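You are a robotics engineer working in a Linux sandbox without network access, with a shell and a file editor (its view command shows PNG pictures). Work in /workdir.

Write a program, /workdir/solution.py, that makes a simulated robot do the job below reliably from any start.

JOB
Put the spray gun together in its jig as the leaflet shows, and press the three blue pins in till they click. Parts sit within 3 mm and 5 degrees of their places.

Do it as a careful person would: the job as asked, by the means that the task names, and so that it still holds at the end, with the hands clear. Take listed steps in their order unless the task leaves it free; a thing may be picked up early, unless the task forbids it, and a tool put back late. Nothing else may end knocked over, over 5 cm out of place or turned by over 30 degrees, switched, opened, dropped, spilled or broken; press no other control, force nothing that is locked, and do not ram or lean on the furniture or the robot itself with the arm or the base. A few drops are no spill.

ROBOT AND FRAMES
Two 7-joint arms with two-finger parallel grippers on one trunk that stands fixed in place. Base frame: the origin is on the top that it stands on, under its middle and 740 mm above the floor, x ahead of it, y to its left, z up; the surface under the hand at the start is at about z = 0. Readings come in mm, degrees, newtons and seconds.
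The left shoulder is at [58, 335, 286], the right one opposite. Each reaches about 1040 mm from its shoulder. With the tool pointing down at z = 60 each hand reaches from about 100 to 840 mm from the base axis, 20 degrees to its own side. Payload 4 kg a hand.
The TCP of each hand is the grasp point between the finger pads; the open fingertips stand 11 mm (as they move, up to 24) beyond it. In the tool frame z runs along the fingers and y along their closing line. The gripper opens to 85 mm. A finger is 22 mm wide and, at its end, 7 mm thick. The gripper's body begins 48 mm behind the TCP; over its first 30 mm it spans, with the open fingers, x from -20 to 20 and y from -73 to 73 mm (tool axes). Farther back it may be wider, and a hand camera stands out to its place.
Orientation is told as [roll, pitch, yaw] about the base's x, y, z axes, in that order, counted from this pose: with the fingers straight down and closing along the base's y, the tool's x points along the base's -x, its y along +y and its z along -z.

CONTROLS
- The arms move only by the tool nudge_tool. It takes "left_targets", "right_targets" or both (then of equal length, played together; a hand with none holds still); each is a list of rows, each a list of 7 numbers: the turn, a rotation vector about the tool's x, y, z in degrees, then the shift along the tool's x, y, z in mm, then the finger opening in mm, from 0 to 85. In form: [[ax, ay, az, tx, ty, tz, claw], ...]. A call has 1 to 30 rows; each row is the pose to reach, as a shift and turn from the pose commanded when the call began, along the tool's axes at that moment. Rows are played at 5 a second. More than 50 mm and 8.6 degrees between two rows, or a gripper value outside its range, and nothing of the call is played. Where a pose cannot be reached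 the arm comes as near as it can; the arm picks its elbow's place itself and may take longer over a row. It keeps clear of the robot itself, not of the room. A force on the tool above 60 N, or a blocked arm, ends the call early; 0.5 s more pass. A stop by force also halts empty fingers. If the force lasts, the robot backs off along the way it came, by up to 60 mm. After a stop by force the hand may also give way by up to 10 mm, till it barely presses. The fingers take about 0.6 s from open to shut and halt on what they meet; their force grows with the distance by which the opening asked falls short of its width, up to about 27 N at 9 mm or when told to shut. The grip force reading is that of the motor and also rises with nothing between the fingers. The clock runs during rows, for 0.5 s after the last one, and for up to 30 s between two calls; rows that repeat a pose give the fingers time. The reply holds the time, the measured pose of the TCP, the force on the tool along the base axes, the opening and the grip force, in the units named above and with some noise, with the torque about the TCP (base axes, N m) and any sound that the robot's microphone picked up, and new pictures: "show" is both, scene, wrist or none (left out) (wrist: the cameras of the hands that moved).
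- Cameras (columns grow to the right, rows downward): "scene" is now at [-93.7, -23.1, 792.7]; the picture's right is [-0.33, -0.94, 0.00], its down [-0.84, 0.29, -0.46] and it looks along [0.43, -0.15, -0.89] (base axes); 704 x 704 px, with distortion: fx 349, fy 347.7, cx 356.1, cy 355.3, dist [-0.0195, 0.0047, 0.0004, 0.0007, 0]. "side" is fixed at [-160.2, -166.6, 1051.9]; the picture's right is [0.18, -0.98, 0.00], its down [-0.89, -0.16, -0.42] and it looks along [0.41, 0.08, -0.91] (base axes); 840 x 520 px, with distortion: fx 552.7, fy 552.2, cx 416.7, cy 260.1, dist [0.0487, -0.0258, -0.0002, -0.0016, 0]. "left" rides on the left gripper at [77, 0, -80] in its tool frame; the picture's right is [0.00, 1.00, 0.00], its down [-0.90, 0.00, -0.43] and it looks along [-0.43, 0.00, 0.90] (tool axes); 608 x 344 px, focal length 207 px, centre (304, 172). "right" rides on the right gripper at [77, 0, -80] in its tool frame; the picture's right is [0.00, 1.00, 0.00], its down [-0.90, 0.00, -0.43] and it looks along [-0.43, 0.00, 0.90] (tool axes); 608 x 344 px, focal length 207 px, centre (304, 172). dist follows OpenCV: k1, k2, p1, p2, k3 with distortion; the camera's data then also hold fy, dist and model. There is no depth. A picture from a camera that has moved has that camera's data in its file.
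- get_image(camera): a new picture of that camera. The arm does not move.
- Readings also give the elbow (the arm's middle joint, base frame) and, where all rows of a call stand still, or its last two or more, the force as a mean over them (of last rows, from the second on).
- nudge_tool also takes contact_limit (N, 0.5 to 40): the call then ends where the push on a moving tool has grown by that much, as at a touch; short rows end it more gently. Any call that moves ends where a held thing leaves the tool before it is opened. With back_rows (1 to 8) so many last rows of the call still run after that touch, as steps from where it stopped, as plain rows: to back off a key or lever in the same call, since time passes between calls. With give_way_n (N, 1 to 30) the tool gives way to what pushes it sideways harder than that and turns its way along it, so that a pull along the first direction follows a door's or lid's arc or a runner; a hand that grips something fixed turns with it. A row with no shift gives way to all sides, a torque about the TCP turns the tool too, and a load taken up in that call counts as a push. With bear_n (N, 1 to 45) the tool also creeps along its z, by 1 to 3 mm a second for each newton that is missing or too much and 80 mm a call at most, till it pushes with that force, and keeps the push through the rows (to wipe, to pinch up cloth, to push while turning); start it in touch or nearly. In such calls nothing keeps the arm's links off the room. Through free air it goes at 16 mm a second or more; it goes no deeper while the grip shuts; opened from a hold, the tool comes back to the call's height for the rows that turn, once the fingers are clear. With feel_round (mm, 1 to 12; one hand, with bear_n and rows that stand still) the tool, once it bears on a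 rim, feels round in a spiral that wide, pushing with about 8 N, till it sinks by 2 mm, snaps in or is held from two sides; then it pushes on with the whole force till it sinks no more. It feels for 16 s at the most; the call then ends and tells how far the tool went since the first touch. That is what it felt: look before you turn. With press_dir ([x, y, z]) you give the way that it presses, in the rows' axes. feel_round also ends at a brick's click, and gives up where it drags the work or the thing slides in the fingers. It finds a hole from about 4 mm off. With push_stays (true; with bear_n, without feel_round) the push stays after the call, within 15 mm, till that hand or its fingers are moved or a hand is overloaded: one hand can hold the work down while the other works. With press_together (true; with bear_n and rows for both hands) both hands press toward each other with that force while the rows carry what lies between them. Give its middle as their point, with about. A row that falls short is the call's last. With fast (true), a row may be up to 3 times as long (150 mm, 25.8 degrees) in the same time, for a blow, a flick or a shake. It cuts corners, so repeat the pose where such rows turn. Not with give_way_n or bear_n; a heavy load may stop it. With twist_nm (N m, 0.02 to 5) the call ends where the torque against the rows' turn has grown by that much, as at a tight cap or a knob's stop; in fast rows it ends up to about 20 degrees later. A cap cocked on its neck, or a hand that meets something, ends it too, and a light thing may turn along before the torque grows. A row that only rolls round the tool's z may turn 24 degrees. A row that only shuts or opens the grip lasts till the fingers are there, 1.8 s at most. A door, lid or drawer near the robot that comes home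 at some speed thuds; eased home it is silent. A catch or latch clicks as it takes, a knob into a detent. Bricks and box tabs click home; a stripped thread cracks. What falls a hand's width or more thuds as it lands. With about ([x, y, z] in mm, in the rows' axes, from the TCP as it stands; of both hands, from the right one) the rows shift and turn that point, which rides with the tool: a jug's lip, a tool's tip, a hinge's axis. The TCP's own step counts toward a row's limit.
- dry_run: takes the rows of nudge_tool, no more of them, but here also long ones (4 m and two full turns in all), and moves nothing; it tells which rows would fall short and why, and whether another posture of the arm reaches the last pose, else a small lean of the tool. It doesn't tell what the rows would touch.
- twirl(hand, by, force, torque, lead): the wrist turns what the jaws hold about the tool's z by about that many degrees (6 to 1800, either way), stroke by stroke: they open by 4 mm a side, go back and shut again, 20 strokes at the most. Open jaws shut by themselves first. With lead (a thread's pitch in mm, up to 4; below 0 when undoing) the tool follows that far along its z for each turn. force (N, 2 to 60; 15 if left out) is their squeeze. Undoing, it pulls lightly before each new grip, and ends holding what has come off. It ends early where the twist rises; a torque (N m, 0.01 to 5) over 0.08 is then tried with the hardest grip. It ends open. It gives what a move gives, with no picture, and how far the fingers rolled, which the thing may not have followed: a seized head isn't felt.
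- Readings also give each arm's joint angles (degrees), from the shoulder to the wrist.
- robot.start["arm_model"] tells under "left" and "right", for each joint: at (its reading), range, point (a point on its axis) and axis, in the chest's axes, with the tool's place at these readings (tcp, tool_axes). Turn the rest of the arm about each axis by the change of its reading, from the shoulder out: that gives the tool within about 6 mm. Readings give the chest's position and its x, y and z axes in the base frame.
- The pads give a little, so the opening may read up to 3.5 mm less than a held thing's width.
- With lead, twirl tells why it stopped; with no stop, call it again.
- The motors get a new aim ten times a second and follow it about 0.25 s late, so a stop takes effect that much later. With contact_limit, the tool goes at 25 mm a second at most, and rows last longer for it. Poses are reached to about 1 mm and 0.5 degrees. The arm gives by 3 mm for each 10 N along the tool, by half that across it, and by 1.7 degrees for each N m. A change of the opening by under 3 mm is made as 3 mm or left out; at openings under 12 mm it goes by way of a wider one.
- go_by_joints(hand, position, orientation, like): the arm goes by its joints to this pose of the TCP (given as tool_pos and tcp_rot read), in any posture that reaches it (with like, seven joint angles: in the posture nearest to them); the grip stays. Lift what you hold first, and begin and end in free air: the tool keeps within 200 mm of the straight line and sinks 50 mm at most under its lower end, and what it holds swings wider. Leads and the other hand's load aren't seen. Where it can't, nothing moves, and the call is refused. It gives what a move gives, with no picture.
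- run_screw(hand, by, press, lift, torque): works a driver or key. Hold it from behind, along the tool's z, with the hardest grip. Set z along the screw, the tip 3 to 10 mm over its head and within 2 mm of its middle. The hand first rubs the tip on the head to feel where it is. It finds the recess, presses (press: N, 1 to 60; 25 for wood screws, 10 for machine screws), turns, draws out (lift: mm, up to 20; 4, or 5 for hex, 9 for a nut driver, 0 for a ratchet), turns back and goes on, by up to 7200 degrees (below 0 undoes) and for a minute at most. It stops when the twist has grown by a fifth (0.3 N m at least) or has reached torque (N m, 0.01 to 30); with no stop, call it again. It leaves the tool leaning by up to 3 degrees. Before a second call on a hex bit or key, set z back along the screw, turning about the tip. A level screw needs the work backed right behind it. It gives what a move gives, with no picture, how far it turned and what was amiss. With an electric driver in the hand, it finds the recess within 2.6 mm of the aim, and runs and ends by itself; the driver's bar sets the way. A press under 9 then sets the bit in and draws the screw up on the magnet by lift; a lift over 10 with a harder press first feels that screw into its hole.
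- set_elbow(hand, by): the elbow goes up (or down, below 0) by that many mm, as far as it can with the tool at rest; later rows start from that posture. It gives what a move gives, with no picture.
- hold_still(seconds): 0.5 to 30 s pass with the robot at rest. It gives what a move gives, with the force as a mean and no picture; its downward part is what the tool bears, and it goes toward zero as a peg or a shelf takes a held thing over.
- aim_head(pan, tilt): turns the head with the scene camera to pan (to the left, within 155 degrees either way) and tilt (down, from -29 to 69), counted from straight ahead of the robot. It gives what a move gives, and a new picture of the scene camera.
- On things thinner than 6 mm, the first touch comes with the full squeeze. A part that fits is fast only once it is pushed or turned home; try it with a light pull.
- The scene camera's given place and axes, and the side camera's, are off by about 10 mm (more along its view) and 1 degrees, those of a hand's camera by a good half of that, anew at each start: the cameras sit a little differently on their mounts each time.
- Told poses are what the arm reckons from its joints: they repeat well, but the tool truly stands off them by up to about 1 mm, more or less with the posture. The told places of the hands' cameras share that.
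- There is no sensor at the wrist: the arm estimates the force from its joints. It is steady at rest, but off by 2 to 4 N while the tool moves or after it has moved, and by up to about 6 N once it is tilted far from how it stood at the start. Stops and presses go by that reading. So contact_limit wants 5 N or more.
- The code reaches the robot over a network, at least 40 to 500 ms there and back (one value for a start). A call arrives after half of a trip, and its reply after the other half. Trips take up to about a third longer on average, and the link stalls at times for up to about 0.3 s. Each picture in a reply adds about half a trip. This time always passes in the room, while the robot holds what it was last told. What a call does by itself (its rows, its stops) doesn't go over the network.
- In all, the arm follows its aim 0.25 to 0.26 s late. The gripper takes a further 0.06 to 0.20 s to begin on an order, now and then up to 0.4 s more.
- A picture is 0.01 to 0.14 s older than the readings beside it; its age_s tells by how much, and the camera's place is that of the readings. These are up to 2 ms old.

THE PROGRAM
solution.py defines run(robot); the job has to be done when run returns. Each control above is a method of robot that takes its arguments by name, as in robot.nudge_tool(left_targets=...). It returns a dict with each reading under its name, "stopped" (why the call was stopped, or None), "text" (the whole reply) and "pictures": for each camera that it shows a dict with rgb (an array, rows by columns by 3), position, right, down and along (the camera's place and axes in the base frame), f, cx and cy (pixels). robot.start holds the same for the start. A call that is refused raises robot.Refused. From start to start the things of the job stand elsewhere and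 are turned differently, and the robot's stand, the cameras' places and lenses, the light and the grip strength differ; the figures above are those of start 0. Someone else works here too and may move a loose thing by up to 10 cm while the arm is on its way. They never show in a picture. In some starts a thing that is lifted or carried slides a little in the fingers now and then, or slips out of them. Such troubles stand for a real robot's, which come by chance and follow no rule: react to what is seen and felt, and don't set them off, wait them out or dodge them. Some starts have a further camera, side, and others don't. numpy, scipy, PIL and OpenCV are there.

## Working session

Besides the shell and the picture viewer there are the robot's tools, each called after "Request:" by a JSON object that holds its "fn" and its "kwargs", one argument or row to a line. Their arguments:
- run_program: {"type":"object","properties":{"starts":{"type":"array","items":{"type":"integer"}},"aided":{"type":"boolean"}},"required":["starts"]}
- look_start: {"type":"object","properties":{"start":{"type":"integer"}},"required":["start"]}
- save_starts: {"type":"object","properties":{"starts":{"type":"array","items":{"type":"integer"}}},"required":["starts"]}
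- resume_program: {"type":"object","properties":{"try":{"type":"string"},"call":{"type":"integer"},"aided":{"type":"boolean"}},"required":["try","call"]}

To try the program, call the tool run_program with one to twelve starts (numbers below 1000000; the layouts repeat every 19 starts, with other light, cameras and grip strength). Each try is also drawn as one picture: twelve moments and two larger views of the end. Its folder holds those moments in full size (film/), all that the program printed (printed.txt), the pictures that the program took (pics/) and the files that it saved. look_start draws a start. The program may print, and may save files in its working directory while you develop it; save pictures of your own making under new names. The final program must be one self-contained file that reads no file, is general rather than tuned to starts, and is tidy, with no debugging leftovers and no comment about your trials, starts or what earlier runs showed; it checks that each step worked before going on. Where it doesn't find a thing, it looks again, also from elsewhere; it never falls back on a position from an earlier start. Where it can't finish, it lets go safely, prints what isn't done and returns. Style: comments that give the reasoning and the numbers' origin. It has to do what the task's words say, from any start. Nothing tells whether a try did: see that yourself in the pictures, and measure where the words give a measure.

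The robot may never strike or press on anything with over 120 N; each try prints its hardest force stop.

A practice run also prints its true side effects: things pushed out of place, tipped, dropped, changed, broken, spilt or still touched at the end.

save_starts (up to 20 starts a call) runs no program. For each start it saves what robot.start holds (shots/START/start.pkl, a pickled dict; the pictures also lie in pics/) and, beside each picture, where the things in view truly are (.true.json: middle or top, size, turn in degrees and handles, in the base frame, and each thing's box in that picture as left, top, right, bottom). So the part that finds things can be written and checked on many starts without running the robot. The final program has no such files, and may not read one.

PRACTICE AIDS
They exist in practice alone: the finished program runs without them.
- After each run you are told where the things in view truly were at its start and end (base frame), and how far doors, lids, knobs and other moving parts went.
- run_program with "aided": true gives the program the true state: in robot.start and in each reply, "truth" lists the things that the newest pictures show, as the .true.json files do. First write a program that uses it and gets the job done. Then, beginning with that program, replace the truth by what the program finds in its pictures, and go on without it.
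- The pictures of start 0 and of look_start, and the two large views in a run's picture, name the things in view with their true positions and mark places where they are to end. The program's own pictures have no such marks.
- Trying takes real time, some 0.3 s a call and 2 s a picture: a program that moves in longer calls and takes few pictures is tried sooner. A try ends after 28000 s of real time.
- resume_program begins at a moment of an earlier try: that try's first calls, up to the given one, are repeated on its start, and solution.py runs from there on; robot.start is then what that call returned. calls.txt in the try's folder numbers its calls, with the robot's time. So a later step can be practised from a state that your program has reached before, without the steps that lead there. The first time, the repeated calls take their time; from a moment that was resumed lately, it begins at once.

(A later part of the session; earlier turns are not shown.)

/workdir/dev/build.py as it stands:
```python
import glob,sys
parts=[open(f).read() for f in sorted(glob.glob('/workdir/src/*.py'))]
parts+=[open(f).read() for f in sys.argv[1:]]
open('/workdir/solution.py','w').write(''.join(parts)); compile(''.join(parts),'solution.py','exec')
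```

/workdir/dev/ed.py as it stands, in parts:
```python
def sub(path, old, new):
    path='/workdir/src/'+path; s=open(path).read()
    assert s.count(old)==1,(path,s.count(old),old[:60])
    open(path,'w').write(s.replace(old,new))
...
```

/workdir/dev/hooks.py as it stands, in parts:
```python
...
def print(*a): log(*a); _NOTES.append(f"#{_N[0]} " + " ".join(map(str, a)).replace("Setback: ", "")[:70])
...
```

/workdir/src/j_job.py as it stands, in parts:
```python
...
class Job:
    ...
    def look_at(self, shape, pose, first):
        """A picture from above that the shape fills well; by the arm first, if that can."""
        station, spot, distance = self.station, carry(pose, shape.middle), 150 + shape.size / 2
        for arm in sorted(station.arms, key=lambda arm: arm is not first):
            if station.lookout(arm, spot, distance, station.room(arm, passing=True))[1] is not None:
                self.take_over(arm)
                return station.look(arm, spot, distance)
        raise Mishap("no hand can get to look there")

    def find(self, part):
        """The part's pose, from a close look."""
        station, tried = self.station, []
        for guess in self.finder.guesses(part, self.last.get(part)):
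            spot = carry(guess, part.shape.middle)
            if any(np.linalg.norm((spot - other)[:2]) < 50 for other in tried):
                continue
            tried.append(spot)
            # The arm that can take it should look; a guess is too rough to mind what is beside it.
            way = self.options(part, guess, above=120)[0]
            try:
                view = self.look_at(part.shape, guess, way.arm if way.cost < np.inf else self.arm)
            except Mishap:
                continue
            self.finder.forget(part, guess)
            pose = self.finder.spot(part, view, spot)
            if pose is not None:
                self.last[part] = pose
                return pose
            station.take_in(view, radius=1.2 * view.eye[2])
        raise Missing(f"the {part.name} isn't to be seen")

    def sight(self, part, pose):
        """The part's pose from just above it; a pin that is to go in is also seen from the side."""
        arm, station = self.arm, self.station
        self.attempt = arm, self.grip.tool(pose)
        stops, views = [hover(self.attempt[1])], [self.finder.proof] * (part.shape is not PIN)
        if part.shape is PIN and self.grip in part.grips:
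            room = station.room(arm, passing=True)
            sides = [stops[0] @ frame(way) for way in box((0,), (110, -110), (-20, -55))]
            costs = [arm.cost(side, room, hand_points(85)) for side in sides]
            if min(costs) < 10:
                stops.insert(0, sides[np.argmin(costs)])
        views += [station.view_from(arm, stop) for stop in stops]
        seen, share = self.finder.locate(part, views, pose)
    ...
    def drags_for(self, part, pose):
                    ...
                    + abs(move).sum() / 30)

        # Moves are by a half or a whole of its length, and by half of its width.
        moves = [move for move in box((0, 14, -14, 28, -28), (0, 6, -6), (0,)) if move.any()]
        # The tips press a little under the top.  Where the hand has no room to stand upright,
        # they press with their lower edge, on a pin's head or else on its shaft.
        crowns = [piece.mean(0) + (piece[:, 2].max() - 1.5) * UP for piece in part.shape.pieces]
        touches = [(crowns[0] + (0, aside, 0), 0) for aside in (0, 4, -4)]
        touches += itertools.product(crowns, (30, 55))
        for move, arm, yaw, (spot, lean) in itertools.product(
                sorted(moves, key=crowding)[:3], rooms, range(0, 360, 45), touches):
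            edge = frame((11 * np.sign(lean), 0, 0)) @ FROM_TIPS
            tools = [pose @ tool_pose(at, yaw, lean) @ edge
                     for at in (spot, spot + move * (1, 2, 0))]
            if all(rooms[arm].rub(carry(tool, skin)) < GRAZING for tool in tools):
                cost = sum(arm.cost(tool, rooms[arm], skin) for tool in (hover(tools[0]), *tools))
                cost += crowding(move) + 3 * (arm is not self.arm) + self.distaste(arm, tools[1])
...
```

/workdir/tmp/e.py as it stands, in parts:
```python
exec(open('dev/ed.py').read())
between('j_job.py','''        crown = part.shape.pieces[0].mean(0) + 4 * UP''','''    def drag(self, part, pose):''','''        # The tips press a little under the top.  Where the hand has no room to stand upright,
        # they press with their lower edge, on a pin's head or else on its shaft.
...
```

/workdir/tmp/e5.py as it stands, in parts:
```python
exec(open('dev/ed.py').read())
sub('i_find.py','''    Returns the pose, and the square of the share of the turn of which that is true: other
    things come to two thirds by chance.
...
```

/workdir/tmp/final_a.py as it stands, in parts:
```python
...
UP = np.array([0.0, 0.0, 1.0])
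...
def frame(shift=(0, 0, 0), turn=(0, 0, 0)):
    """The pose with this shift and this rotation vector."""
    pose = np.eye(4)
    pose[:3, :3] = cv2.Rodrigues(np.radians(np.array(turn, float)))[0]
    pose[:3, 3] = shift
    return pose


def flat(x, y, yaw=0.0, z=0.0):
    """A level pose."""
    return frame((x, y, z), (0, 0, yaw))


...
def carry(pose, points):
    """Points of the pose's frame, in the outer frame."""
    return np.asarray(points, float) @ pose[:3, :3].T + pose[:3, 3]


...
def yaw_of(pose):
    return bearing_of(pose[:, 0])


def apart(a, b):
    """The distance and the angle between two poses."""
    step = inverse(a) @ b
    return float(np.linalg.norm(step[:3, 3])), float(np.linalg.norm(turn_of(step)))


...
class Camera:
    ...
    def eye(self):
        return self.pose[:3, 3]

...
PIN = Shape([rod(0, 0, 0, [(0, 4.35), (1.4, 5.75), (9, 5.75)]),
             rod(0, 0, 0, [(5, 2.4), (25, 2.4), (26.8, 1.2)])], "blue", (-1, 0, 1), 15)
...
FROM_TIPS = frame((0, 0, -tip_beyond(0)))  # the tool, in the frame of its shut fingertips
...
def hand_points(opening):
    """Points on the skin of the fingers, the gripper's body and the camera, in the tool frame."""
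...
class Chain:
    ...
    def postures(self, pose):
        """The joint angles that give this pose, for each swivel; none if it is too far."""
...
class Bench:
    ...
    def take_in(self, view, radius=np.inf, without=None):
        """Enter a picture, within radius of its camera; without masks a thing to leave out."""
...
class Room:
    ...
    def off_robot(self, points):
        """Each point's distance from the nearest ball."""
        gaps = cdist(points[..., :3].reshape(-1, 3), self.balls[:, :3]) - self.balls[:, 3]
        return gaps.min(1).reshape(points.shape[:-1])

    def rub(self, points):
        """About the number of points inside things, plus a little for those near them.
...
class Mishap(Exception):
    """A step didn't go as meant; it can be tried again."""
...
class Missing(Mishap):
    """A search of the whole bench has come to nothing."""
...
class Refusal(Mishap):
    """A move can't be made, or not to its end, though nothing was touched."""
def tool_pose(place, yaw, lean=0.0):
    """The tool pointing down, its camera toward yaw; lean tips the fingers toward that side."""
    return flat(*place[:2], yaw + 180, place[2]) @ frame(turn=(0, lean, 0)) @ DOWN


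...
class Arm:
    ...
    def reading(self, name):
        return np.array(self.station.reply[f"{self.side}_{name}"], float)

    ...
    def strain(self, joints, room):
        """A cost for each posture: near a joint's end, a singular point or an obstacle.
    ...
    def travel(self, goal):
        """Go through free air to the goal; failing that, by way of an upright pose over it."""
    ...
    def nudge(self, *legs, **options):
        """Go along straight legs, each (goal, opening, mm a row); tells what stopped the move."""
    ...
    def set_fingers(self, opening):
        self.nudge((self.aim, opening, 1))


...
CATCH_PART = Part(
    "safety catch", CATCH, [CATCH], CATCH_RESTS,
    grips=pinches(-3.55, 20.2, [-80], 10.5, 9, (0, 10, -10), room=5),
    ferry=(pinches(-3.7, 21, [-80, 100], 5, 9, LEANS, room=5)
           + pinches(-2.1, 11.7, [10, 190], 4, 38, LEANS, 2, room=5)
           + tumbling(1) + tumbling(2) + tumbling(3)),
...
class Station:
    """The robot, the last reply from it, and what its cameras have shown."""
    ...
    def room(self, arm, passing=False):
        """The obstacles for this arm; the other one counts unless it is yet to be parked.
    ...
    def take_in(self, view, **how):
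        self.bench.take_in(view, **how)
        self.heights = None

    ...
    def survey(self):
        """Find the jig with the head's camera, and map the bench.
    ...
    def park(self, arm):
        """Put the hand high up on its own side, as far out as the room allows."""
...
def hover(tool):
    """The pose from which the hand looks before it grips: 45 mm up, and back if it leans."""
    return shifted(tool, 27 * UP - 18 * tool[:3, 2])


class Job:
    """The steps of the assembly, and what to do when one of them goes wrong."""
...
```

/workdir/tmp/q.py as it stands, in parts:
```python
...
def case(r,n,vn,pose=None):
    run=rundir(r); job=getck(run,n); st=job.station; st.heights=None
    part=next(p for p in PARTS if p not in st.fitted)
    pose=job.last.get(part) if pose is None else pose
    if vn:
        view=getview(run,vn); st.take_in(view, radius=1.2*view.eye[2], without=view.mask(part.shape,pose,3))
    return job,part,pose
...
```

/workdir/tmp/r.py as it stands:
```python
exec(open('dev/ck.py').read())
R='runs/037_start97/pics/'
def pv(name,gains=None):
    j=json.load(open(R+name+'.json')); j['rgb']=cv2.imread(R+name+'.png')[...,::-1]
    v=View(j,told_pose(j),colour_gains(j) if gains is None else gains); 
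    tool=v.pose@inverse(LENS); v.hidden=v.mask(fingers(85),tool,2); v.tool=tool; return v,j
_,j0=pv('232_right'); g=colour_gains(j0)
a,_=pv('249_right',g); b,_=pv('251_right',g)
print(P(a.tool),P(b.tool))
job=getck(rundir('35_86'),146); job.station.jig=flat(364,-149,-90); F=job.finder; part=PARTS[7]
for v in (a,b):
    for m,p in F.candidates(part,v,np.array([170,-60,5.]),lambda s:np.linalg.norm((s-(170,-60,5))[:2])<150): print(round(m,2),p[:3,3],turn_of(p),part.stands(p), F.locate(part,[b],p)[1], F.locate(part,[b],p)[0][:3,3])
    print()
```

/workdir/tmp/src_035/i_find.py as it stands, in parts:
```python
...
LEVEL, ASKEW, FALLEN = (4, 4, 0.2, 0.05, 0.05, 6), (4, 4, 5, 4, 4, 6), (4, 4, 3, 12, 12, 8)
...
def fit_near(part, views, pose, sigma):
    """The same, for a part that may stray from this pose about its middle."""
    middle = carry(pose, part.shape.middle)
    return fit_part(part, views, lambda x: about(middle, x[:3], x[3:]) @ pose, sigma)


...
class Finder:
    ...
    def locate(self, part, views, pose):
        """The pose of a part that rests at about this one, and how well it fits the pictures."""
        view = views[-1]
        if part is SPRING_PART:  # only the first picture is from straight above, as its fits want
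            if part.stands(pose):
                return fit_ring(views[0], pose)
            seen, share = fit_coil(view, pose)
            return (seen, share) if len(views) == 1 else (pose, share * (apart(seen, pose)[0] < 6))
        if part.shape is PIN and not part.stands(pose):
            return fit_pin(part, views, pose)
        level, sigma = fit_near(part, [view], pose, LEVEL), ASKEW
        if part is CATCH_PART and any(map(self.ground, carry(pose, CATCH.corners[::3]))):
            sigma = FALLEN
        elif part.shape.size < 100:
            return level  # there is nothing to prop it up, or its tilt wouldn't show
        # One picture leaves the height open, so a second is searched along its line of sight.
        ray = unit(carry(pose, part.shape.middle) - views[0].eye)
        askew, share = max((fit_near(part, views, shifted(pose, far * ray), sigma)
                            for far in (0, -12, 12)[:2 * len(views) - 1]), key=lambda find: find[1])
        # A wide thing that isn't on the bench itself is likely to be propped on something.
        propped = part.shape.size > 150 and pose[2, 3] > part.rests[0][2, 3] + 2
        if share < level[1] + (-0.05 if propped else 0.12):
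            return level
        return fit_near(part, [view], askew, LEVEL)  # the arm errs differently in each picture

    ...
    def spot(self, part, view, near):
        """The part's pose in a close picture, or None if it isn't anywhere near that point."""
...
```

```bash
cd /workdir && python3 - <<'E'
exec(open('dev/ed.py').read())
sub('i_find.py', """        level, sigma = fit_near(part, [view], pose, LEVEL), ASKEW
        if part is CATCH_PART and""", """        level, sigma = fit_near(part, [view], pose, LEVEL), ASKEW
        if part.shape is PIN and level[1] < 0.68:  # the head of a lying pin alone makes up 0.6
            return pose, 0.0
        if part is CATCH_PART and""")
sub('j_job.py', """            if pose is not None:
                self.last[part] = pose
                return pose
            station.take_in(view, radius=1.2 * view.eye[2])
        raise Missing(f"the {part.name} isn't to be seen")
""", """            if pose is not None:
                self.last[part] = pose
                # The fingers hide what lies about 60 mm aside, and half of a small thing misleads.
                aside = np.linalg.norm(carry(pose, part.shape.middle) - spot)
                if aside > 40 and part.shape.size < 100:
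                    self.look_again(part)
                return self.last[part]
            station.take_in(view, radius=1.2 * view.eye[2])
        raise Missing(f"the {part.name} isn't to be seen")

    def look_again(self, part):
        \"\"\"Better the part's last pose by a picture that has it in the middle.\"\"\"
        pose = self.last[part]
        with contextlib.suppress(Refusal):
            view = self.look_at(part.shape, pose, self.arm)
            seen = self.finder.spot(part, view, carry(pose, part.shape.middle))
            self.last[part] = pose if seen is None else seen
""")
sub('j_job.py', """        raise Mishap("no hand can get to look there")""", """        raise Refusal("no hand can get to look there")""")
E
awk 'length>100{print FILENAME": "FNR": "length}' src/*.py; python3 tmp/r.py
cat > tmp/s.py <<'E'
exec(open('tmp/q.py').read().split("if __name__")[0])
job,part,pose=case('35_86',146,0)
print(P(job.station.jig), [a.mount is not None for a in job.station.arms])
rooms=job.rooms()
def scan(pose):
    skin=hand_points(0); out=[]
    crowns=[piece.mean(0)+(piece[:,2].max()-1.5)*UP for piece in part.shape.pieces]
    for arm,yaw,ci,lean in itertools.product(rooms,range(0,360,15),(0,1),(0,30,45,55,65,75)):
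        edge=frame((11*np.sign(lean),0,0))@FROM_TIPS
        tool=pose@tool_pose(crowns[ci],yaw,lean)@edge
        pts=carry(tool,skin); room=rooms[arm]
        st=arm.strain(arm.chain.postures(tool),room).min(initial=np.inf)
        out.append((room.rub(pts)*2+st,room.rub(pts),room.off_robot(pts).min(),st,arm.side,ci,P(tool)))
    out.sort(key=lambda o:o[0])
    for o in out[:8]: print([round(float(x),1) for x in o[:4]],*o[4:])
    print()
scan(flat(*pose[:2,3],yaw_of(pose),pose[2,3]))
scan(flat(13,-289,154,6)@flat(-13.4,0,0)); scan(flat(13,-289,-26,6)@flat(-13.4,0,0))
E
python3 tmp/s.py
```

```text
(204.8,-42.8,64.1|-30,0,25) (215.9,-85.7,65.0|8,0,60)

1.72 [177.11 -87.52   6.6 ] [  4.03   4.61 -82.21] False 1.0 [177.1  -87.52   6.65]

(366.2,-197.0,-0.3|0,127,127) [True, False]
[16.9, 7.2, -2.5, 2.4] left 1 (58.4,-48.5,27.5|-19,-0,65)
[17.1, 7.4, -2.6, 2.2] left 1 (59.2,-44.1,27.5|-4,-0,65)
[17.1, 7.2, -2.5, 2.6] right 1 (58.4,-48.5,27.5|-19,-0,65)
[17.2, 7.4, -2.6, 2.3] right 1 (59.2,-44.1,27.5|-4,-0,65)
[18.1, 7.7, -1.3, 2.7] left 1 (56.4,-52.5,27.5|-34,-0,65)
[18.9, 7.7, -1.3, 3.6] right 1 (56.4,-52.5,27.5|-34,-0,65)
[19.3, 7.8, -0.5, 3.7] left 1 (53.4,-55.8,27.5|-49,-0,65)
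[22.2, 7.4, -1.9, 7.4] left 1 (49.7,-58.3,27.5|-64,0,65)

[4.2, 1.0, 7.4, 2.2] right 1 (15.5,-271.2,27.0|64,-0,65)
[4.3, 1.0, 7.4, 2.4] left 1 (15.5,-271.2,27.0|64,-0,65)
[15.7, 6.2, -1.6, 3.2] right 1 (10.6,-273.5,29.7|79,-0,55)
[18.1, 6.2, -1.6, 5.6] left 1 (10.6,-273.5,29.7|79,-0,55)
[41.0, 19.3, -7.3, 2.3] right 1 (19.2,-273.7,27.0|49,0,65)
[41.4, 19.3, -7.3, 2.8] left 1 (19.2,-273.7,27.0|49,0,65)
[52.5, 25.3, -15.1, 1.8] left 1 (13.9,-274.6,29.7|64,-0,55)
[52.7, 25.3, -15.1, 2.0] right 1 (13.9,-274.6,29.7|64,-0,55)

[3.1, 0.6, 8.9, 1.9] right 0 (11.6,-269.3,30.4|64,-0,65)
[3.2, 0.6, 8.9, 2.0] left 0 (11.6,-269.3,30.4|64,-0,65)
[9.6, 2.5, 12.5, 4.6] left 0 (13.0,-266.4,27.1|64,-0,75)
[9.6, 2.5, 12.5, 4.7] right 0 (13.0,-266.4,27.1|64,-0,75)
[11.3, 3.4, 8.9, 4.6] right 0 (17.4,-269.3,27.1|49,0,75)
[12.4, 4.4, 0.1, 3.5] right 0 (6.6,-271.5,33.0|79,-0,55)
[13.0, 3.4, 8.9, 6.3] left 0 (17.4,-269.3,27.1|49,0,75)
[14.6, 4.4, 0.1, 5.7] left 0 (6.6,-271.5,33.0|79,-0,55)
```

```bash
cd /workdir && cat > dev/near.py <<'E'

def run(robot):
    job = Job(Station(robot)); st = job.station; st.survey()
    arm = st.arms[0]; arm.mount = np.eye(4); st.park(st.arms[1])
    edge = lambda lean: frame((11 * np.sign(lean), 0, 0)) @ FROM_TIPS
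    for name, centre, bearing, lean in (("stand", (0, 0), -35, 65), ("stand", (0, 0), -60, 55), ("column", (58, -335), 100, 65), ("column", (58, -335), 60, 55)):
        try:
            arm.set_fingers(0)
            def at(r): return tool_pose(carry(flat(*centre, bearing), (r, 0, 12)), bearing + 180, lean) @ edge(lean)
            arm.travel(hover(at(110)))
            arm.nudge((at(110), 0, 10), contact_limit=8)
            for r in (90, 80, 72, 66, 60, 56):
                stop = arm.nudge((at(r), 0, 3), contact_limit=6)
                _bi.print(name, bearing, lean, r, 'short', np.round(apart(arm.pose, at(r)), 1), stop and stop[:60], arm.reading('force'))
                if stop or apart(arm.pose, at(r))[0] > 4: break
            arm.nudge((at(110), 0, 10), (hover(at(110)), 0, 12))
        except Mishap as e: _bi.print(name, 'failed', e)
E
python3 dev/build.py dev/hooks.py dev/near.py
```

```text
(no output)
```

Request:
{"fn": "run_program", "kwargs": {
  "starts": [97],
  "aided": true
}}

```text
start 97: the program ran to its end; ended at 75 s after 27 calls; force stops 0; side effects: none; picture: runs/038_start97/film.png
truly, at the start (base frame, mm): safety catch middle [184.0, 5.0, 10.0], turned -108.0 degrees; trigger middle [502.0, -62.0, 10.0], turned 2.0 degrees; gun valve middle [377.0, 95.0, 10.0], turned -90.0 degrees; gun cover middle [315.0, -458.0, 7.0], turned 113.0 degrees; trigger spring middle [373.0, 127.0, 25.0], turned -109.0 degrees; push pin middle [93.0, 79.0, 6.0], turned 55.0 degrees; push pin middle [191.0, 238.0, 6.0], turned 106.0 degrees; push pin middle [168.0, -136.0, 6.0], turned 172.0 degrees; pump manifold middle [440.0, 380.0, 28.0], turned -90.0 degrees; leaflet middle [629.0, -150.0, 133.0], turned -90.0 degrees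; gun shell middle [364.0, -149.0, 20.0], turned -90.0 degrees; plunger seal middle [340.0, 327.0, 5.0], turned -90.0 degrees; plunger seal middle [340.0, 391.0, 5.0], turned -90.0 degrees; plunger seal middle [340.0, 455.0, 5.0], turned -90.0 degrees; parts block middle [352.0, 134.0, 11.0], turned -109.0 degrees; brass ring middle [270.0, 327.0, 5.0], turned -90.0 degrees
truly, at the end (base frame, mm): safety catch middle [184.0, 5.0, 10.0], turned -108.0 degrees; trigger middle [502.0, -62.0, 10.0], turned 2.0 degrees; gun valve middle [377.0, 95.0, 10.0], turned -90.0 degrees; gun cover middle [315.0, -458.0, 7.0], turned 113.0 degrees; trigger spring middle [373.0, 127.0, 25.0], turned -109.0 degrees; push pin middle [93.0, 79.0, 6.0], turned 55.0 degrees; push pin middle [191.0, 238.0, 6.0], turned 106.0 degrees; push pin middle [168.0, -136.0, 6.0], turned 172.0 degrees; gun shell middle [364.0, -149.0, 20.0], turned -90.0 degrees; ceramic plunger middle [340.0, 785.0, 20.0], turned -90.0 degrees; brass ring middle [270.0, 455.0, 5.0], turned -90.0 degrees; ceramic plunger middle [340.0, 843.0, 20.0], turned -90.0 degrees; plunger seal middle [340.0, 455.0, 5.0], turned -90.0 degrees; parts block middle [352.0, 134.0, 11.0], turned -109.0 degrees; brass ring middle [270.0, 391.0, 5.0], turned -90.0 degrees; ceramic plunger middle [340.0, 901.0, 20.0], turned -90.0 degrees
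stand -35 65 90 short [0.1 0.1] None [5.  1.9 2.3]
stand -35 65 80 short [0.4 0.1] None [5.1 1.9 1.6]
stand -35 65 72 short [0.5 0.1] None [5.8 1.2 3.5]
stand -35 65 66 short [0.2 0.1] None [4.9 1.7 1.3]
stand -35 65 60 short [3.3 0.1] None [4.9 3.5 1.1]
stand -35 65 56 short [7.4 0.1] None [4.9 3.5 1.1]
stand failed the arm finds no free way
column failed the arm finds no free way
column 60 55 90 short [0.4 0.2] None [0.7 1.1 0.5]
column 60 55 80 short [0.6 0.2] None [-0.1  0.6  0.4]
column 60 55 72 short [0.6 0.2] None [-0.5  0.7  2.4]
column 60 55 66 short [0.7 0.2] None [2.8 3.7 1.3]
column 60 55 60 short [6.9 0.2] None [2.7 3.8 1.4]
```

```bash
cd /workdir && python3 - <<'E'
exec(open('dev/ed.py').read())
sub('j_job.py', "itertools.product(crowns, (30, 55))", "itertools.product(crowns, (30, 55, 65))")
E
python3 dev/build.py dev/hooks.py
```

```text
(no output)
```

Request:
{"fn": "run_program", "kwargs": {
  "starts": [97,101,102,103,104,105,106,108,109,110,111,112],
  "aided": true
}}

```text
start 97: the program ran to its end; ended at 826 s after 293 calls; force stops 0; side effects: none; picture: runs/039_start97/film.png
truly, at the start (base frame, mm): safety catch middle [184.0, 5.0, 10.0], turned -108.0 degrees; trigger middle [502.0, -62.0, 10.0], turned 2.0 degrees; gun valve middle [377.0, 95.0, 10.0], turned -90.0 degrees; gun cover middle [315.0, -458.0, 7.0], turned 113.0 degrees; trigger spring middle [373.0, 127.0, 25.0], turned -109.0 degrees; push pin middle [93.0, 79.0, 6.0], turned 55.0 degrees; push pin middle [191.0, 238.0, 6.0], turned 106.0 degrees; push pin middle [168.0, -136.0, 6.0], turned 172.0 degrees; pump manifold middle [440.0, 380.0, 28.0], turned -90.0 degrees; leaflet middle [629.0, -150.0, 133.0], turned -90.0 degrees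; gun shell middle [364.0, -149.0, 20.0], turned -90.0 degrees; plunger seal middle [340.0, 327.0, 5.0], turned -90.0 degrees; plunger seal middle [340.0, 391.0, 5.0], turned -90.0 degrees; plunger seal middle [340.0, 455.0, 5.0], turned -90.0 degrees; parts block middle [352.0, 134.0, 11.0], turned -109.0 degrees; brass ring middle [270.0, 327.0, 5.0], turned -90.0 degrees
truly, at the end (base frame, mm): safety catch middle [297.0, -177.0, 19.0], turned -90.0 degrees; trigger middle [353.0, -148.0, 20.0], turned -90.0 degrees; gun valve middle [349.0, -128.0, 20.0], turned -90.0 degrees; gun cover middle [364.0, -149.0, 27.0], turned -90.0 degrees; trigger spring middle [419.0, -128.0, 20.0], turned -90.0 degrees; push pin middle [428.0, -212.0, 25.0], turned -106.0 degrees; push pin middle [298.0, -228.0, 25.0], turned 156.0 degrees; push pin middle [423.0, -76.0, 25.0], turned -59.0 degrees; brass ring middle [270.0, 455.0, 5.0], turned -90.0 degrees; plunger seal middle [340.0, 455.0, 5.0], turned -90.0 degrees; brass ring middle [270.0, 391.0, 5.0], turned -90.0 degrees; ceramic plunger middle [340.0, 901.0, 20.0], turned -90.0 degrees; plunger seal middle [340.0, 391.0, 5.0], turned -90.0 degrees
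#32 the safety catch slipped out of the fingers. | #136 stopped (right hand): the held thing left the tool. | #188 the fingers didn't close on the pin 2. | #238 the pin 3 slipped out of the fingers. | #249 the pin 3 slipped out of the fingers. | #262 the pin 3 slipped out of the fingers. | #291 The spray gun is put together. [826s]

start 101: the program ran to its end; ended at 743 s after 255 calls; force stops 0; side effects: none; picture: runs/039_start101/film.png
truly, at the start (base frame, mm): safety catch middle [218.0, 24.0, 10.0], turned 117.0 degrees; trigger middle [355.0, 134.0, 10.0], turned -91.0 degrees; gun valve middle [400.0, 165.0, 10.0], turned -89.0 degrees; gun cover middle [307.0, -383.0, 7.0], turned 136.0 degrees; trigger spring middle [329.0, 222.0, 25.0], turned -90.0 degrees; push pin middle [177.0, 294.0, 6.0], turned 2.0 degrees; push pin middle [493.0, 3.0, 6.0], turned -97.0 degrees; push pin middle [145.0, 79.0, 6.0], turned -104.0 degrees; leaflet middle [621.0, -91.0, 133.0], turned -92.0 degrees; pump manifold middle [440.0, 430.0, 28.0], turned -90.0 degrees; gun shell middle [364.0, -99.0, 20.0], turned -90.0 degrees; plunger seal middle [340.0, 377.0, 5.0], turned -90.0 degrees; plunger seal middle [340.0, 441.0, 5.0], turned -90.0 degrees; parts block middle [307.0, 222.0, 11.0], turned -90.0 degrees; brass ring middle [270.0, 377.0, 5.0], turned -90.0 degrees; brass ring middle [270.0, 441.0, 5.0], turned -90.0 degrees
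truly, at the end (base frame, mm): safety catch middle [298.0, -126.0, 19.0], turned -91.0 degrees; trigger middle [354.0, -98.0, 20.0], turned -90.0 degrees; gun valve middle [349.0, -77.0, 20.0], turned -90.0 degrees; gun cover middle [365.0, -98.0, 27.0], turned -90.0 degrees; trigger spring middle [419.0, -77.0, 20.0], turned -90.0 degrees; push pin middle [299.0, -177.0, 25.0], turned -14.0 degrees; push pin middle [423.0, -25.0, 25.0], turned 93.0 degrees; push pin middle [429.0, -161.0, 26.0], turned 144.0 degrees; brass ring middle [270.0, 505.0, 5.0], turned -90.0 degrees; plunger seal middle [340.0, 505.0, 5.0], turned -90.0 degrees; brass ring middle [270.0, 441.0, 5.0], turned -90.0 degrees; ceramic plunger middle [340.0, 835.0, 20.0], turned -90.0 degrees; plunger seal middle [340.0, 441.0, 5.0], turned -90.0 degrees; brass ring middle [270.0, 377.0, 5.0], turned -90.0 degrees
#41 stopped (right hand): the held thing left the tool. | #91 the valve slipped out of the fingers. | #113 the valve isn't where it was. | #255 The spray gun is put together. [743s]

start 102: the program ran to its end; ended at 560 s after 206 calls; force stops 0; side effects: none; picture: runs/039_start102/film.png
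truly, at the start (base frame, mm): safety catch middle [209.0, 172.0, 10.0], turned 1.0 degrees; trigger middle [235.0, -25.0, 10.0], turned -89.0 degrees; gun valve middle [377.0, 45.0, 10.0], turned -90.0 degrees; gun cover middle [352.0, -504.0, 7.0], turned -30.0 degrees; trigger spring middle [387.0, 125.0, 25.0], turned -90.0 degrees; push pin middle [512.0, 209.0, 6.0], turned 88.0 degrees; push pin middle [232.0, 23.0, 6.0], turned 155.0 degrees; push pin middle [530.0, 57.0, 6.0], turned -89.0 degrees; leaflet middle [596.0, -184.0, 133.0], turned -89.0 degrees; parts block middle [365.0, 125.0, 11.0], turned -90.0 degrees; gun shell middle [364.0, -199.0, 20.0], turned -90.0 degrees; pump manifold middle [440.0, 330.0, 28.0], turned -90.0 degrees; plunger seal middle [340.0, 277.0, 5.0], turned -90.0 degrees; brass ring middle [270.0, 277.0, 5.0], turned -90.0 degrees; plunger seal middle [340.0, 341.0, 5.0], turned -90.0 degrees; brass ring middle [270.0, 341.0, 5.0], turned -90.0 degrees
truly, at the end (base frame, mm): safety catch middle [297.0, -226.0, 19.0], turned -90.0 degrees; trigger middle [353.0, -198.0, 20.0], turned -90.0 degrees; gun valve middle [348.0, -177.0, 20.0], turned -90.0 degrees; gun cover middle [363.0, -199.0, 27.0], turned -90.0 degrees; trigger spring middle [418.0, -179.0, 20.0], turned -90.0 degrees; push pin middle [428.0, -261.0, 25.0], turned -88.0 degrees; push pin middle [422.0, -125.0, 25.0], turned 153.0 degrees; push pin middle [298.0, -277.0, 25.0], turned 93.0 degrees; brass ring middle [270.0, 405.0, 5.0], turned -90.0 degrees; plunger seal middle [340.0, 405.0, 5.0], turned -90.0 degrees
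#206 The spray gun is put together. [560s]

start 103: the program ran to its end; ended at 682 s after 222 calls; force stops 0; side effects: none; picture: runs/039_start103/film.png
truly, at the start (base frame, mm): safety catch middle [105.0, -1.0, 10.0], turned -144.0 degrees; trigger middle [263.0, 24.0, 10.0], turned 89.0 degrees; gun valve middle [392.0, 163.0, 10.0], turned -98.0 degrees; gun cover middle [320.0, -436.0, 7.0], turned 40.0 degrees; trigger spring middle [402.0, 184.0, 25.0], turned -65.0 degrees; push pin middle [252.0, 330.0, 6.0], turned -66.0 degrees; push pin middle [156.0, -71.0, 6.0], turned -34.0 degrees; push pin middle [191.0, 86.0, 6.0], turned -107.0 degrees; leaflet middle [629.0, -100.0, 133.0], turned -90.0 degrees; gun shell middle [364.0, -99.0, 20.0], turned -90.0 degrees; pump manifold middle [440.0, 430.0, 28.0], turned -90.0 degrees; parts block middle [382.0, 174.0, 11.0], turned -65.0 degrees; plunger seal middle [340.0, 377.0, 5.0], turned -90.0 degrees; plunger seal middle [340.0, 441.0, 5.0], turned -90.0 degrees; brass ring middle [270.0, 377.0, 5.0], turned -90.0 degrees; brass ring middle [270.0, 441.0, 5.0], turned -90.0 degrees
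truly, at the end (base frame, mm): safety catch middle [297.0, -127.0, 19.0], turned -90.0 degrees; trigger middle [354.0, -98.0, 20.0], turned -90.0 degrees; gun valve middle [349.0, -78.0, 20.0], turned -90.0 degrees; gun cover middle [363.0, -99.0, 27.0], turned -90.0 degrees; trigger spring middle [419.0, -78.0, 20.0], turned -90.0 degrees; push pin middle [298.0, -178.0, 25.0], turned -39.0 degrees; push pin middle [422.0, -25.0, 25.0], turned -100.0 degrees; push pin middle [428.0, -161.0, 25.0], turned 124.0 degrees; brass ring middle [270.0, 505.0, 5.0], turned -90.0 degrees; plunger seal middle [340.0, 505.0, 5.0], turned -90.0 degrees; brass ring middle [270.0, 441.0, 5.0], turned -90.0 degrees; plunger seal middle [340.0, 441.0, 5.0], turned -90.0 degrees; brass ring middle [270.0, 377.0, 5.0], turned -90.0 degrees
#222 The spray gun is put together. [682s]

start 104: the program ran to its end; ended at 624 s after 198 calls; force stops 0; side effects: none; picture: runs/039_start104/film.png
truly, at the start (base frame, mm): safety catch middle [146.0, -152.0, 10.0], turned 37.0 degrees; trigger middle [296.0, -15.0, 10.0], turned -97.0 degrees; gun valve middle [377.0, -5.0, 10.0], turned -90.0 degrees; gun cover middle [228.0, -461.0, 7.0], turned 86.0 degrees; trigger spring middle [370.0, 94.0, 25.0], turned -81.0 degrees; push pin middle [173.0, -51.0, 6.0], turned 41.0 degrees; push pin middle [140.0, 121.0, 6.0], turned 151.0 degrees; push pin middle [211.0, -177.0, 6.0], turned 175.0 degrees; leaflet middle [605.0, -297.0, 133.0], turned -87.0 degrees; gun shell middle [364.0, -249.0, 20.0], turned -90.0 degrees; pump manifold middle [440.0, 280.0, 28.0], turned -90.0 degrees; parts block middle [348.0, 90.0, 11.0], turned -81.0 degrees; plunger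 seal middle [340.0, 227.0, 5.0], turned -90.0 degrees; plunger seal middle [340.0, 291.0, 5.0], turned -90.0 degrees; brass ring middle [270.0, 227.0, 5.0], turned -90.0 degrees; brass ring middle [270.0, 291.0, 5.0], turned -90.0 degrees
truly, at the end (base frame, mm): safety catch middle [298.0, -275.0, 19.0], turned -90.0 degrees; trigger middle [354.0, -248.0, 20.0], turned -91.0 degrees; gun valve middle [349.0, -227.0, 20.0], turned -90.0 degrees; gun cover middle [364.0, -248.0, 27.0], turned -90.0 degrees; trigger spring middle [420.0, -228.0, 20.0], turned -90.0 degrees; push pin middle [428.0, -311.0, 25.0], turned -142.0 degrees; push pin middle [298.0, -326.0, 26.0], turned 66.0 degrees; push pin middle [423.0, -175.0, 25.0], turned -88.0 degrees; ceramic plunger middle [340.0, 685.0, 20.0], turned -90.0 degrees; ceramic plunger middle [340.0, 743.0, 20.0], turned -90.0 degrees; ceramic plunger middle [340.0, 801.0, 20.0], turned -90.0 degrees
#197 The spray gun is put together. [624s]

start 105: the program ran to its end; ended at 624 s after 187 calls; force stops 0; side effects: none; picture: runs/039_start105/film.png
truly, at the start (base frame, mm): safety catch middle [392.0, 200.0, 10.0], turned -9.0 degrees; trigger middle [159.0, -68.0, 10.0], turned -46.0 degrees; gun valve middle [373.0, 37.0, 10.0], turned -92.0 degrees; gun cover middle [326.0, -462.0, 7.0], turned -158.0 degrees; trigger spring middle [410.0, 73.0, 25.0], turned -109.0 degrees; push pin middle [93.0, 57.0, 6.0], turned 153.0 degrees; push pin middle [214.0, 219.0, 6.0], turned 30.0 degrees; push pin middle [499.0, -112.0, 6.0], turned -65.0 degrees; pump manifold middle [440.0, 330.0, 28.0], turned -90.0 degrees; leaflet middle [629.0, -200.0, 133.0], turned -90.0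 degrees; plunger seal middle [340.0, 277.0, 5.0], turned -90.0 degrees; gun shell middle [364.0, -199.0, 20.0], turned -90.0 degrees; plunger seal middle [340.0, 341.0, 5.0], turned -90.0 degrees; brass ring middle [270.0, 277.0, 5.0], turned -90.0 degrees; brass ring middle [270.0, 341.0, 5.0], turned -90.0 degrees; parts block middle [389.0, 80.0, 11.0], turned -109.0 degrees
truly, at the end (base frame, mm): safety catch middle [298.0, -227.0, 19.0], turned -90.0 degrees; trigger middle [355.0, -198.0, 20.0], turned -90.0 degrees; gun valve middle [349.0, -178.0, 20.0], turned -89.0 degrees; gun cover middle [364.0, -199.0, 27.0], turned -90.0 degrees; trigger spring middle [420.0, -178.0, 20.0], turned -89.0 degrees; push pin middle [429.0, -260.0, 25.0], turned 141.0 degrees; push pin middle [299.0, -277.0, 26.0], turned -70.0 degrees; push pin middle [423.0, -124.0, 25.0], turned 107.0 degrees; ceramic plunger middle [340.0, 735.0, 20.0], turned -90.0 degrees; ceramic plunger middle [340.0, 793.0, 20.0], turned -90.0 degrees; ceramic plunger middle [340.0, 851.0, 20.0], turned -90.0 degrees; brass ring middle [270.0, 405.0, 5.0], turned -90.0 degrees; plunger seal middle [340.0, 405.0, 5.0], turned -90.0 degrees
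#115 the fingers don't get down to the pin 1. | #186 The spray gun is put together. [624s]

start 106: the program ran to its end; ended at 576 s after 193 calls; force stops 0; side effects: none; picture: runs/039_start106/film.png
truly, at the start (base frame, mm): safety catch middle [169.0, 239.0, 10.0], turned 97.0 degrees; trigger middle [369.0, 120.0, 10.0], turned -109.0 degrees; gun valve middle [382.0, 137.0, 10.0], turned -88.0 degrees; gun cover middle [362.0, -406.0, 7.0], turned 16.0 degrees; trigger spring middle [422.0, 232.0, 25.0], turned -90.0 degrees; push pin middle [103.0, -11.0, 6.0], turned 32.0 degrees; push pin middle [238.0, 254.0, 6.0], turned 95.0 degrees; push pin middle [211.0, 81.0, 6.0], turned -19.0 degrees; pump manifold middle [440.0, 430.0, 28.0], turned -90.0 degrees; plunger seal middle [340.0, 505.0, 5.0], turned -90.0 degrees; plunger seal middle [340.0, 441.0, 5.0], turned -90.0 degrees; brass ring middle [270.0, 505.0, 5.0], turned -90.0 degrees; plunger seal middle [340.0, 377.0, 5.0], turned -90.0 degrees; brass ring middle [270.0, 441.0, 5.0], turned -90.0 degrees; leaflet middle [629.0, 670.0, 133.0], turned -90.0 degrees; brass ring middle [270.0, 377.0, 5.0], turned -90.0 degrees
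truly, at the end (base frame, mm): safety catch middle [298.0, -126.0, 19.0], turned -90.0 degrees; trigger middle [354.0, -98.0, 20.0], turned -90.0 degrees; gun valve middle [349.0, -77.0, 20.0], turned -90.0 degrees; gun cover middle [364.0, -99.0, 27.0], turned -90.0 degrees; trigger spring middle [420.0, -78.0, 20.0], turned -89.0 degrees; push pin middle [423.0, -25.0, 25.0], turned -122.0 degrees; push pin middle [299.0, -178.0, 25.0], turned -58.0 degrees; push pin middle [429.0, -161.0, 25.0], turned 118.0 degrees; brass ring middle [270.0, 505.0, 5.0], turned -90.0 degrees; plunger seal middle [340.0, 505.0, 5.0], turned -90.0 degrees; brass ring middle [270.0, 441.0, 5.0], turned -90.0 degrees; ceramic plunger middle [340.0, 835.0, 20.0], turned -90.0 degrees; plunger seal middle [340.0, 441.0, 5.0], turned -90.0 degrees; brass ring middle [270.0, 377.0, 5.0], turned -90.0 degrees; ceramic plunger middle [340.0, 893.0, 20.0], turned -90.0 degrees
#191 The spray gun is put together. [576s]

start 108: the program ran to its end; ended at 745 s after 222 calls; force stops 0; side effects: none; picture: runs/039_start108/film.png
truly, at the start (base frame, mm): safety catch middle [43.0, -84.0, 10.0], turned -141.0 degrees; trigger middle [196.0, 31.0, 10.0], turned -88.0 degrees; gun valve middle [278.0, 64.0, 10.0], turned -90.0 degrees; gun cover middle [244.0, -521.0, 7.0], turned 177.0 degrees; trigger spring middle [328.0, 126.0, 25.0], turned -85.0 degrees; push pin middle [146.0, 92.0, 6.0], turned -65.0 degrees; push pin middle [147.0, 202.0, 6.0], turned 81.0 degrees; push pin middle [76.0, 75.0, 6.0], turned -35.0 degrees; leaflet middle [503.0, -209.0, 133.0], turned -91.0 degrees; gun shell middle [264.0, -199.0, 20.0], turned -90.0 degrees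; pump manifold middle [340.0, 330.0, 28.0], turned -90.0 degrees; parts block middle [306.0, 124.0, 11.0], turned -85.0 degrees; plunger seal middle [240.0, 277.0, 5.0], turned -90.0 degrees; leaflet middle [529.0, 570.0, 133.0], turned -90.0 degrees; plunger seal middle [240.0, 341.0, 5.0], turned -90.0 degrees; plunger seal middle [240.0, 405.0, 5.0], turned -90.0 degrees
truly, at the end (base frame, mm): safety catch middle [197.0, -226.0, 19.0], turned -90.0 degrees; trigger middle [254.0, -198.0, 20.0], turned -90.0 degrees; gun valve middle [249.0, -177.0, 20.0], turned -90.0 degrees; gun cover middle [264.0, -198.0, 27.0], turned -90.0 degrees; trigger spring middle [321.0, -178.0, 20.0], turned -91.0 degrees; push pin middle [328.0, -261.0, 25.0], turned 57.0 degrees; push pin middle [197.0, -276.0, 25.0], turned 87.0 degrees; push pin middle [323.0, -125.0, 25.0], turned 146.0 degrees; ceramic plunger middle [240.0, 735.0, 20.0], turned -90.0 degrees; ceramic plunger middle [240.0, 793.0, 20.0], turned -90.0 degrees; ceramic plunger middle [240.0, 851.0, 20.0], turned -90.0 degrees; brass ring middle [170.0, 405.0, 5.0], turned -90.0 degrees; plunger seal middle [240.0, 405.0, 5.0], turned -90.0 degrees; leaflet middle [529.0, 570.0, 133.0], turned -90.0 degrees; brass ring middle [170.0, 341.0, 5.0], turned -90.0 degrees
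#220 The spray gun is put together. [745s]

start 109: the program ran to its end; ended at 677 s after 217 calls; force stops 0; side effects: none; picture: runs/039_start109/film.png
truly, at the start (base frame, mm): safety catch middle [396.0, 206.0, 10.0], turned -64.0 degrees; trigger middle [166.0, -6.0, 10.0], turned -68.0 degrees; gun valve middle [327.0, 45.0, 10.0], turned -90.0 degrees; gun cover middle [276.0, -560.0, 7.0], turned 9.0 degrees; trigger spring middle [337.0, 131.0, 25.0], turned -91.0 degrees; push pin middle [72.0, 143.0, 6.0], turned -137.0 degrees; push pin middle [81.0, 93.0, 6.0], turned -180.0 degrees; push pin middle [561.0, 31.0, 6.0], turned -162.0 degrees; pump manifold middle [390.0, 330.0, 28.0], turned -90.0 degrees; leaflet middle [563.0, -228.0, 133.0], turned -86.0 degrees; plunger seal middle [290.0, 277.0, 5.0], turned -90.0 degrees; plunger seal middle [290.0, 341.0, 5.0], turned -90.0 degrees; gun shell middle [314.0, -199.0, 20.0], turned -90.0 degrees; parts block middle [315.0, 131.0, 11.0], turned -91.0 degrees; plunger seal middle [290.0, 405.0, 5.0], turned -90.0 degrees; leaflet middle [579.0, 570.0, 133.0], turned -90.0 degrees
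truly, at the end (base frame, mm): safety catch middle [248.0, -226.0, 19.0], turned -90.0 degrees; trigger middle [304.0, -197.0, 20.0], turned -91.0 degrees; gun valve middle [311.0, -107.0, 25.0], turned -94.0 degrees; gun cover middle [276.0, -560.0, 7.0], turned 9.0 degrees; trigger spring middle [369.0, -177.0, 20.0], turned -90.0 degrees; push pin middle [72.0, 143.0, 6.0], turned -137.0 degrees; push pin middle [81.0, 93.0, 6.0], turned -180.0 degrees; push pin middle [561.0, 31.0, 6.0], turned -162.0 degrees; brass ring middle [220.0, 405.0, 5.0], turned -90.0 degrees; plunger seal middle [290.0, 405.0, 5.0], turned -90.0 degrees
#40 the fingers didn't close on the safety catch. | #98 stopped (left hand): the held thing left the tool. | #112 the valve slipped out of the fingers. | #123 the valve slipped out of the fingers. | #137 the valve slipped out of the fingers. | #151 the valve slipped out of the fingers. | #162 the fingers don't get down to the valve. | #175 the valve slipped out of the fingers. | #189 the valve slipped out of the fingers. | #203 the fingers don't get down to the valve. | #213 the valve slipped out of the fingers. | #217 Not done: valve, cover, pin 1, pin 2, pin 3. [677s]

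start 110: the program ran to its end; ended at 582 s after 194 calls; force stops 0; side effects: none; picture: runs/039_start110/film.png
truly, at the start (base frame, mm): safety catch middle [182.0, 148.0, 10.0], turned -64.0 degrees; trigger middle [262.0, -39.0, 10.0], turned -87.0 degrees; gun valve middle [328.0, 14.0, 10.0], turned -89.0 degrees; gun cover middle [166.0, -515.0, 7.0], turned -20.0 degrees; trigger spring middle [376.0, 70.0, 25.0], turned -86.0 degrees; push pin middle [167.0, 4.0, 6.0], turned 149.0 degrees; push pin middle [113.0, -105.0, 6.0], turned -86.0 degrees; push pin middle [473.0, 145.0, 6.0], turned 177.0 degrees; parts block middle [354.0, 69.0, 11.0], turned -86.0 degrees; leaflet middle [569.0, -229.0, 133.0], turned -88.0 degrees; pump manifold middle [390.0, 280.0, 28.0], turned -90.0 degrees; plunger seal middle [290.0, 227.0, 5.0], turned -90.0 degrees; gun shell middle [314.0, -249.0, 20.0], turned -90.0 degrees; plunger seal middle [290.0, 291.0, 5.0], turned -90.0 degrees; brass ring middle [220.0, 227.0, 5.0], turned -90.0 degrees; brass ring middle [220.0, 291.0, 5.0], turned -90.0 degrees
truly, at the end (base frame, mm): safety catch middle [248.0, -275.0, 19.0], turned -91.0 degrees; trigger middle [305.0, -248.0, 20.0], turned -90.0 degrees; gun valve middle [299.0, -227.0, 20.0], turned -90.0 degrees; gun cover middle [315.0, -248.0, 27.0], turned -90.0 degrees; trigger spring middle [370.0, -228.0, 20.0], turned -90.0 degrees; push pin middle [373.0, -175.0, 25.0], turned 129.0 degrees; push pin middle [378.0, -311.0, 25.0], turned -77.0 degrees; push pin middle [248.0, -327.0, 25.0], turned -42.0 degrees; ceramic plunger middle [290.0, 801.0, 20.0], turned -90.0 degrees; brass ring middle [220.0, 355.0, 5.0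], turned -90.0 degrees
#57 the spring slipped out of the fingers. | #193 The spray gun is put together. [582s]

start 111: the program ran to its end; ended at 494 s after 181 calls; force stops 0; side effects: none; picture: runs/039_start111/film.png
truly, at the start (base frame, mm): safety catch middle [198.0, -173.0, 10.0], turned -65.0 degrees; trigger middle [324.0, -59.0, 10.0], turned -85.0 degrees; gun valve middle [363.0, -5.0, 10.0], turned -86.0 degrees; gun cover middle [353.0, -492.0, 7.0], turned -92.0 degrees; trigger spring middle [352.0, 73.0, 25.0], turned -87.0 degrees; push pin middle [370.0, 183.0, 6.0], turned 35.0 degrees; push pin middle [494.0, -136.0, 6.0], turned -160.0 degrees; push pin middle [160.0, -90.0, 6.0], turned -17.0 degrees; pump manifold middle [440.0, 280.0, 28.0], turned -90.0 degrees; parts block middle [330.0, 72.0, 11.0], turned -87.0 degrees; leaflet middle [626.0, -234.0, 133.0], turned -89.0 degrees; plunger seal middle [340.0, 227.0, 5.0], turned -90.0 degrees; gun shell middle [364.0, -249.0, 20.0], turned -90.0 degrees; plunger seal middle [340.0, 291.0, 5.0], turned -90.0 degrees; brass ring middle [270.0, 227.0, 5.0], turned -90.0 degrees; plunger seal middle [340.0, 355.0, 5.0], turned -90.0 degrees
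truly, at the end (base frame, mm): safety catch middle [298.0, -276.0, 19.0], turned -90.0 degrees; trigger middle [354.0, -248.0, 20.0], turned -90.0 degrees; gun valve middle [349.0, -227.0, 20.0], turned -90.0 degrees; gun cover middle [365.0, -248.0, 27.0], turned -90.0 degrees; trigger spring middle [419.0, -228.0, 20.0], turned -90.0 degrees; push pin middle [428.0, -311.0, 25.0], turned -108.0 degrees; push pin middle [423.0, -175.0, 25.0], turned -121.0 degrees; push pin middle [299.0, -327.0, 26.0], turned 102.0 degrees
#181 The spray gun is put together. [494s]

start 112: the program did not end by itself; ended at 225 s after 64 calls; force stops 0; side effects: none; picture: runs/039_start112/film.png
truly, at the start (base frame, mm): safety catch middle [171.0, 49.0, 10.0], turned -69.0 degrees; trigger middle [203.0, -133.0, 10.0], turned -153.0 degrees; gun valve middle [377.0, 45.0, 10.0], turned -90.0 degrees; gun cover middle [279.0, -533.0, 7.0], turned 17.0 degrees; trigger spring middle [364.0, 51.0, 25.0], turned -87.0 degrees; push pin middle [538.0, 42.0, 6.0], turned 50.0 degrees; push pin middle [496.0, 229.0, 6.0], turned 101.0 degrees; push pin middle [444.0, 191.0, 6.0], turned -145.0 degrees; leaflet middle [600.0, -215.0, 133.0], turned -88.0 degrees; gun shell middle [364.0, -199.0, 20.0], turned -90.0 degrees; pump manifold middle [440.0, 330.0, 28.0], turned -90.0 degrees; plunger seal middle [340.0, 277.0, 5.0], turned -90.0 degrees; parts block middle [342.0, 50.0, 11.0], turned -87.0 degrees; brass ring middle [270.0, 277.0, 5.0], turned -90.0 degrees; plunger seal middle [340.0, 341.0, 5.0], turned -90.0 degrees; brass ring middle [270.0, 341.0, 5.0], turned -90.0 degrees
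truly, at the end (base frame, mm): safety catch middle [298.0, -227.0, 19.0], turned -91.0 degrees; trigger middle [355.0, -199.0, 20.0], turned -91.0 degrees; gun valve middle [377.0, 45.0, 10.0], turned -90.0 degrees; gun cover middle [279.0, -533.0, 7.0], turned 17.0 degrees; trigger spring middle [364.0, 51.0, 25.0], turned -87.0 degrees; push pin middle [538.0, 42.0, 6.0], turned 50.0 degrees; push pin middle [496.0, 229.0, 6.0], turned 101.0 degrees; push pin middle [444.0, 191.0, 6.0], turned -145.0 degrees; parts block middle [342.0, 50.0, 11.0], turned -87.0 degrees; gun shell middle [365.0, -199.0, 20.0], turned -90.0 degrees; plunger seal middle [340.0, 277.0, 5.0], turned -90.0 degrees; brass ring middle [270.0, 277.0, 5.0], turned -90.0 degrees; plunger seal middle [340.0, 341.0, 5.0], turned -90.0 degrees; brass ring middle [270.0, 341.0, 5.0], turned -90.0 degrees; pump manifold middle [440.0, 330.0, 28.0], turned -90.0 degrees; leaflet middle [600.0, -215.0, 133.0], turned -88.0 degrees
```

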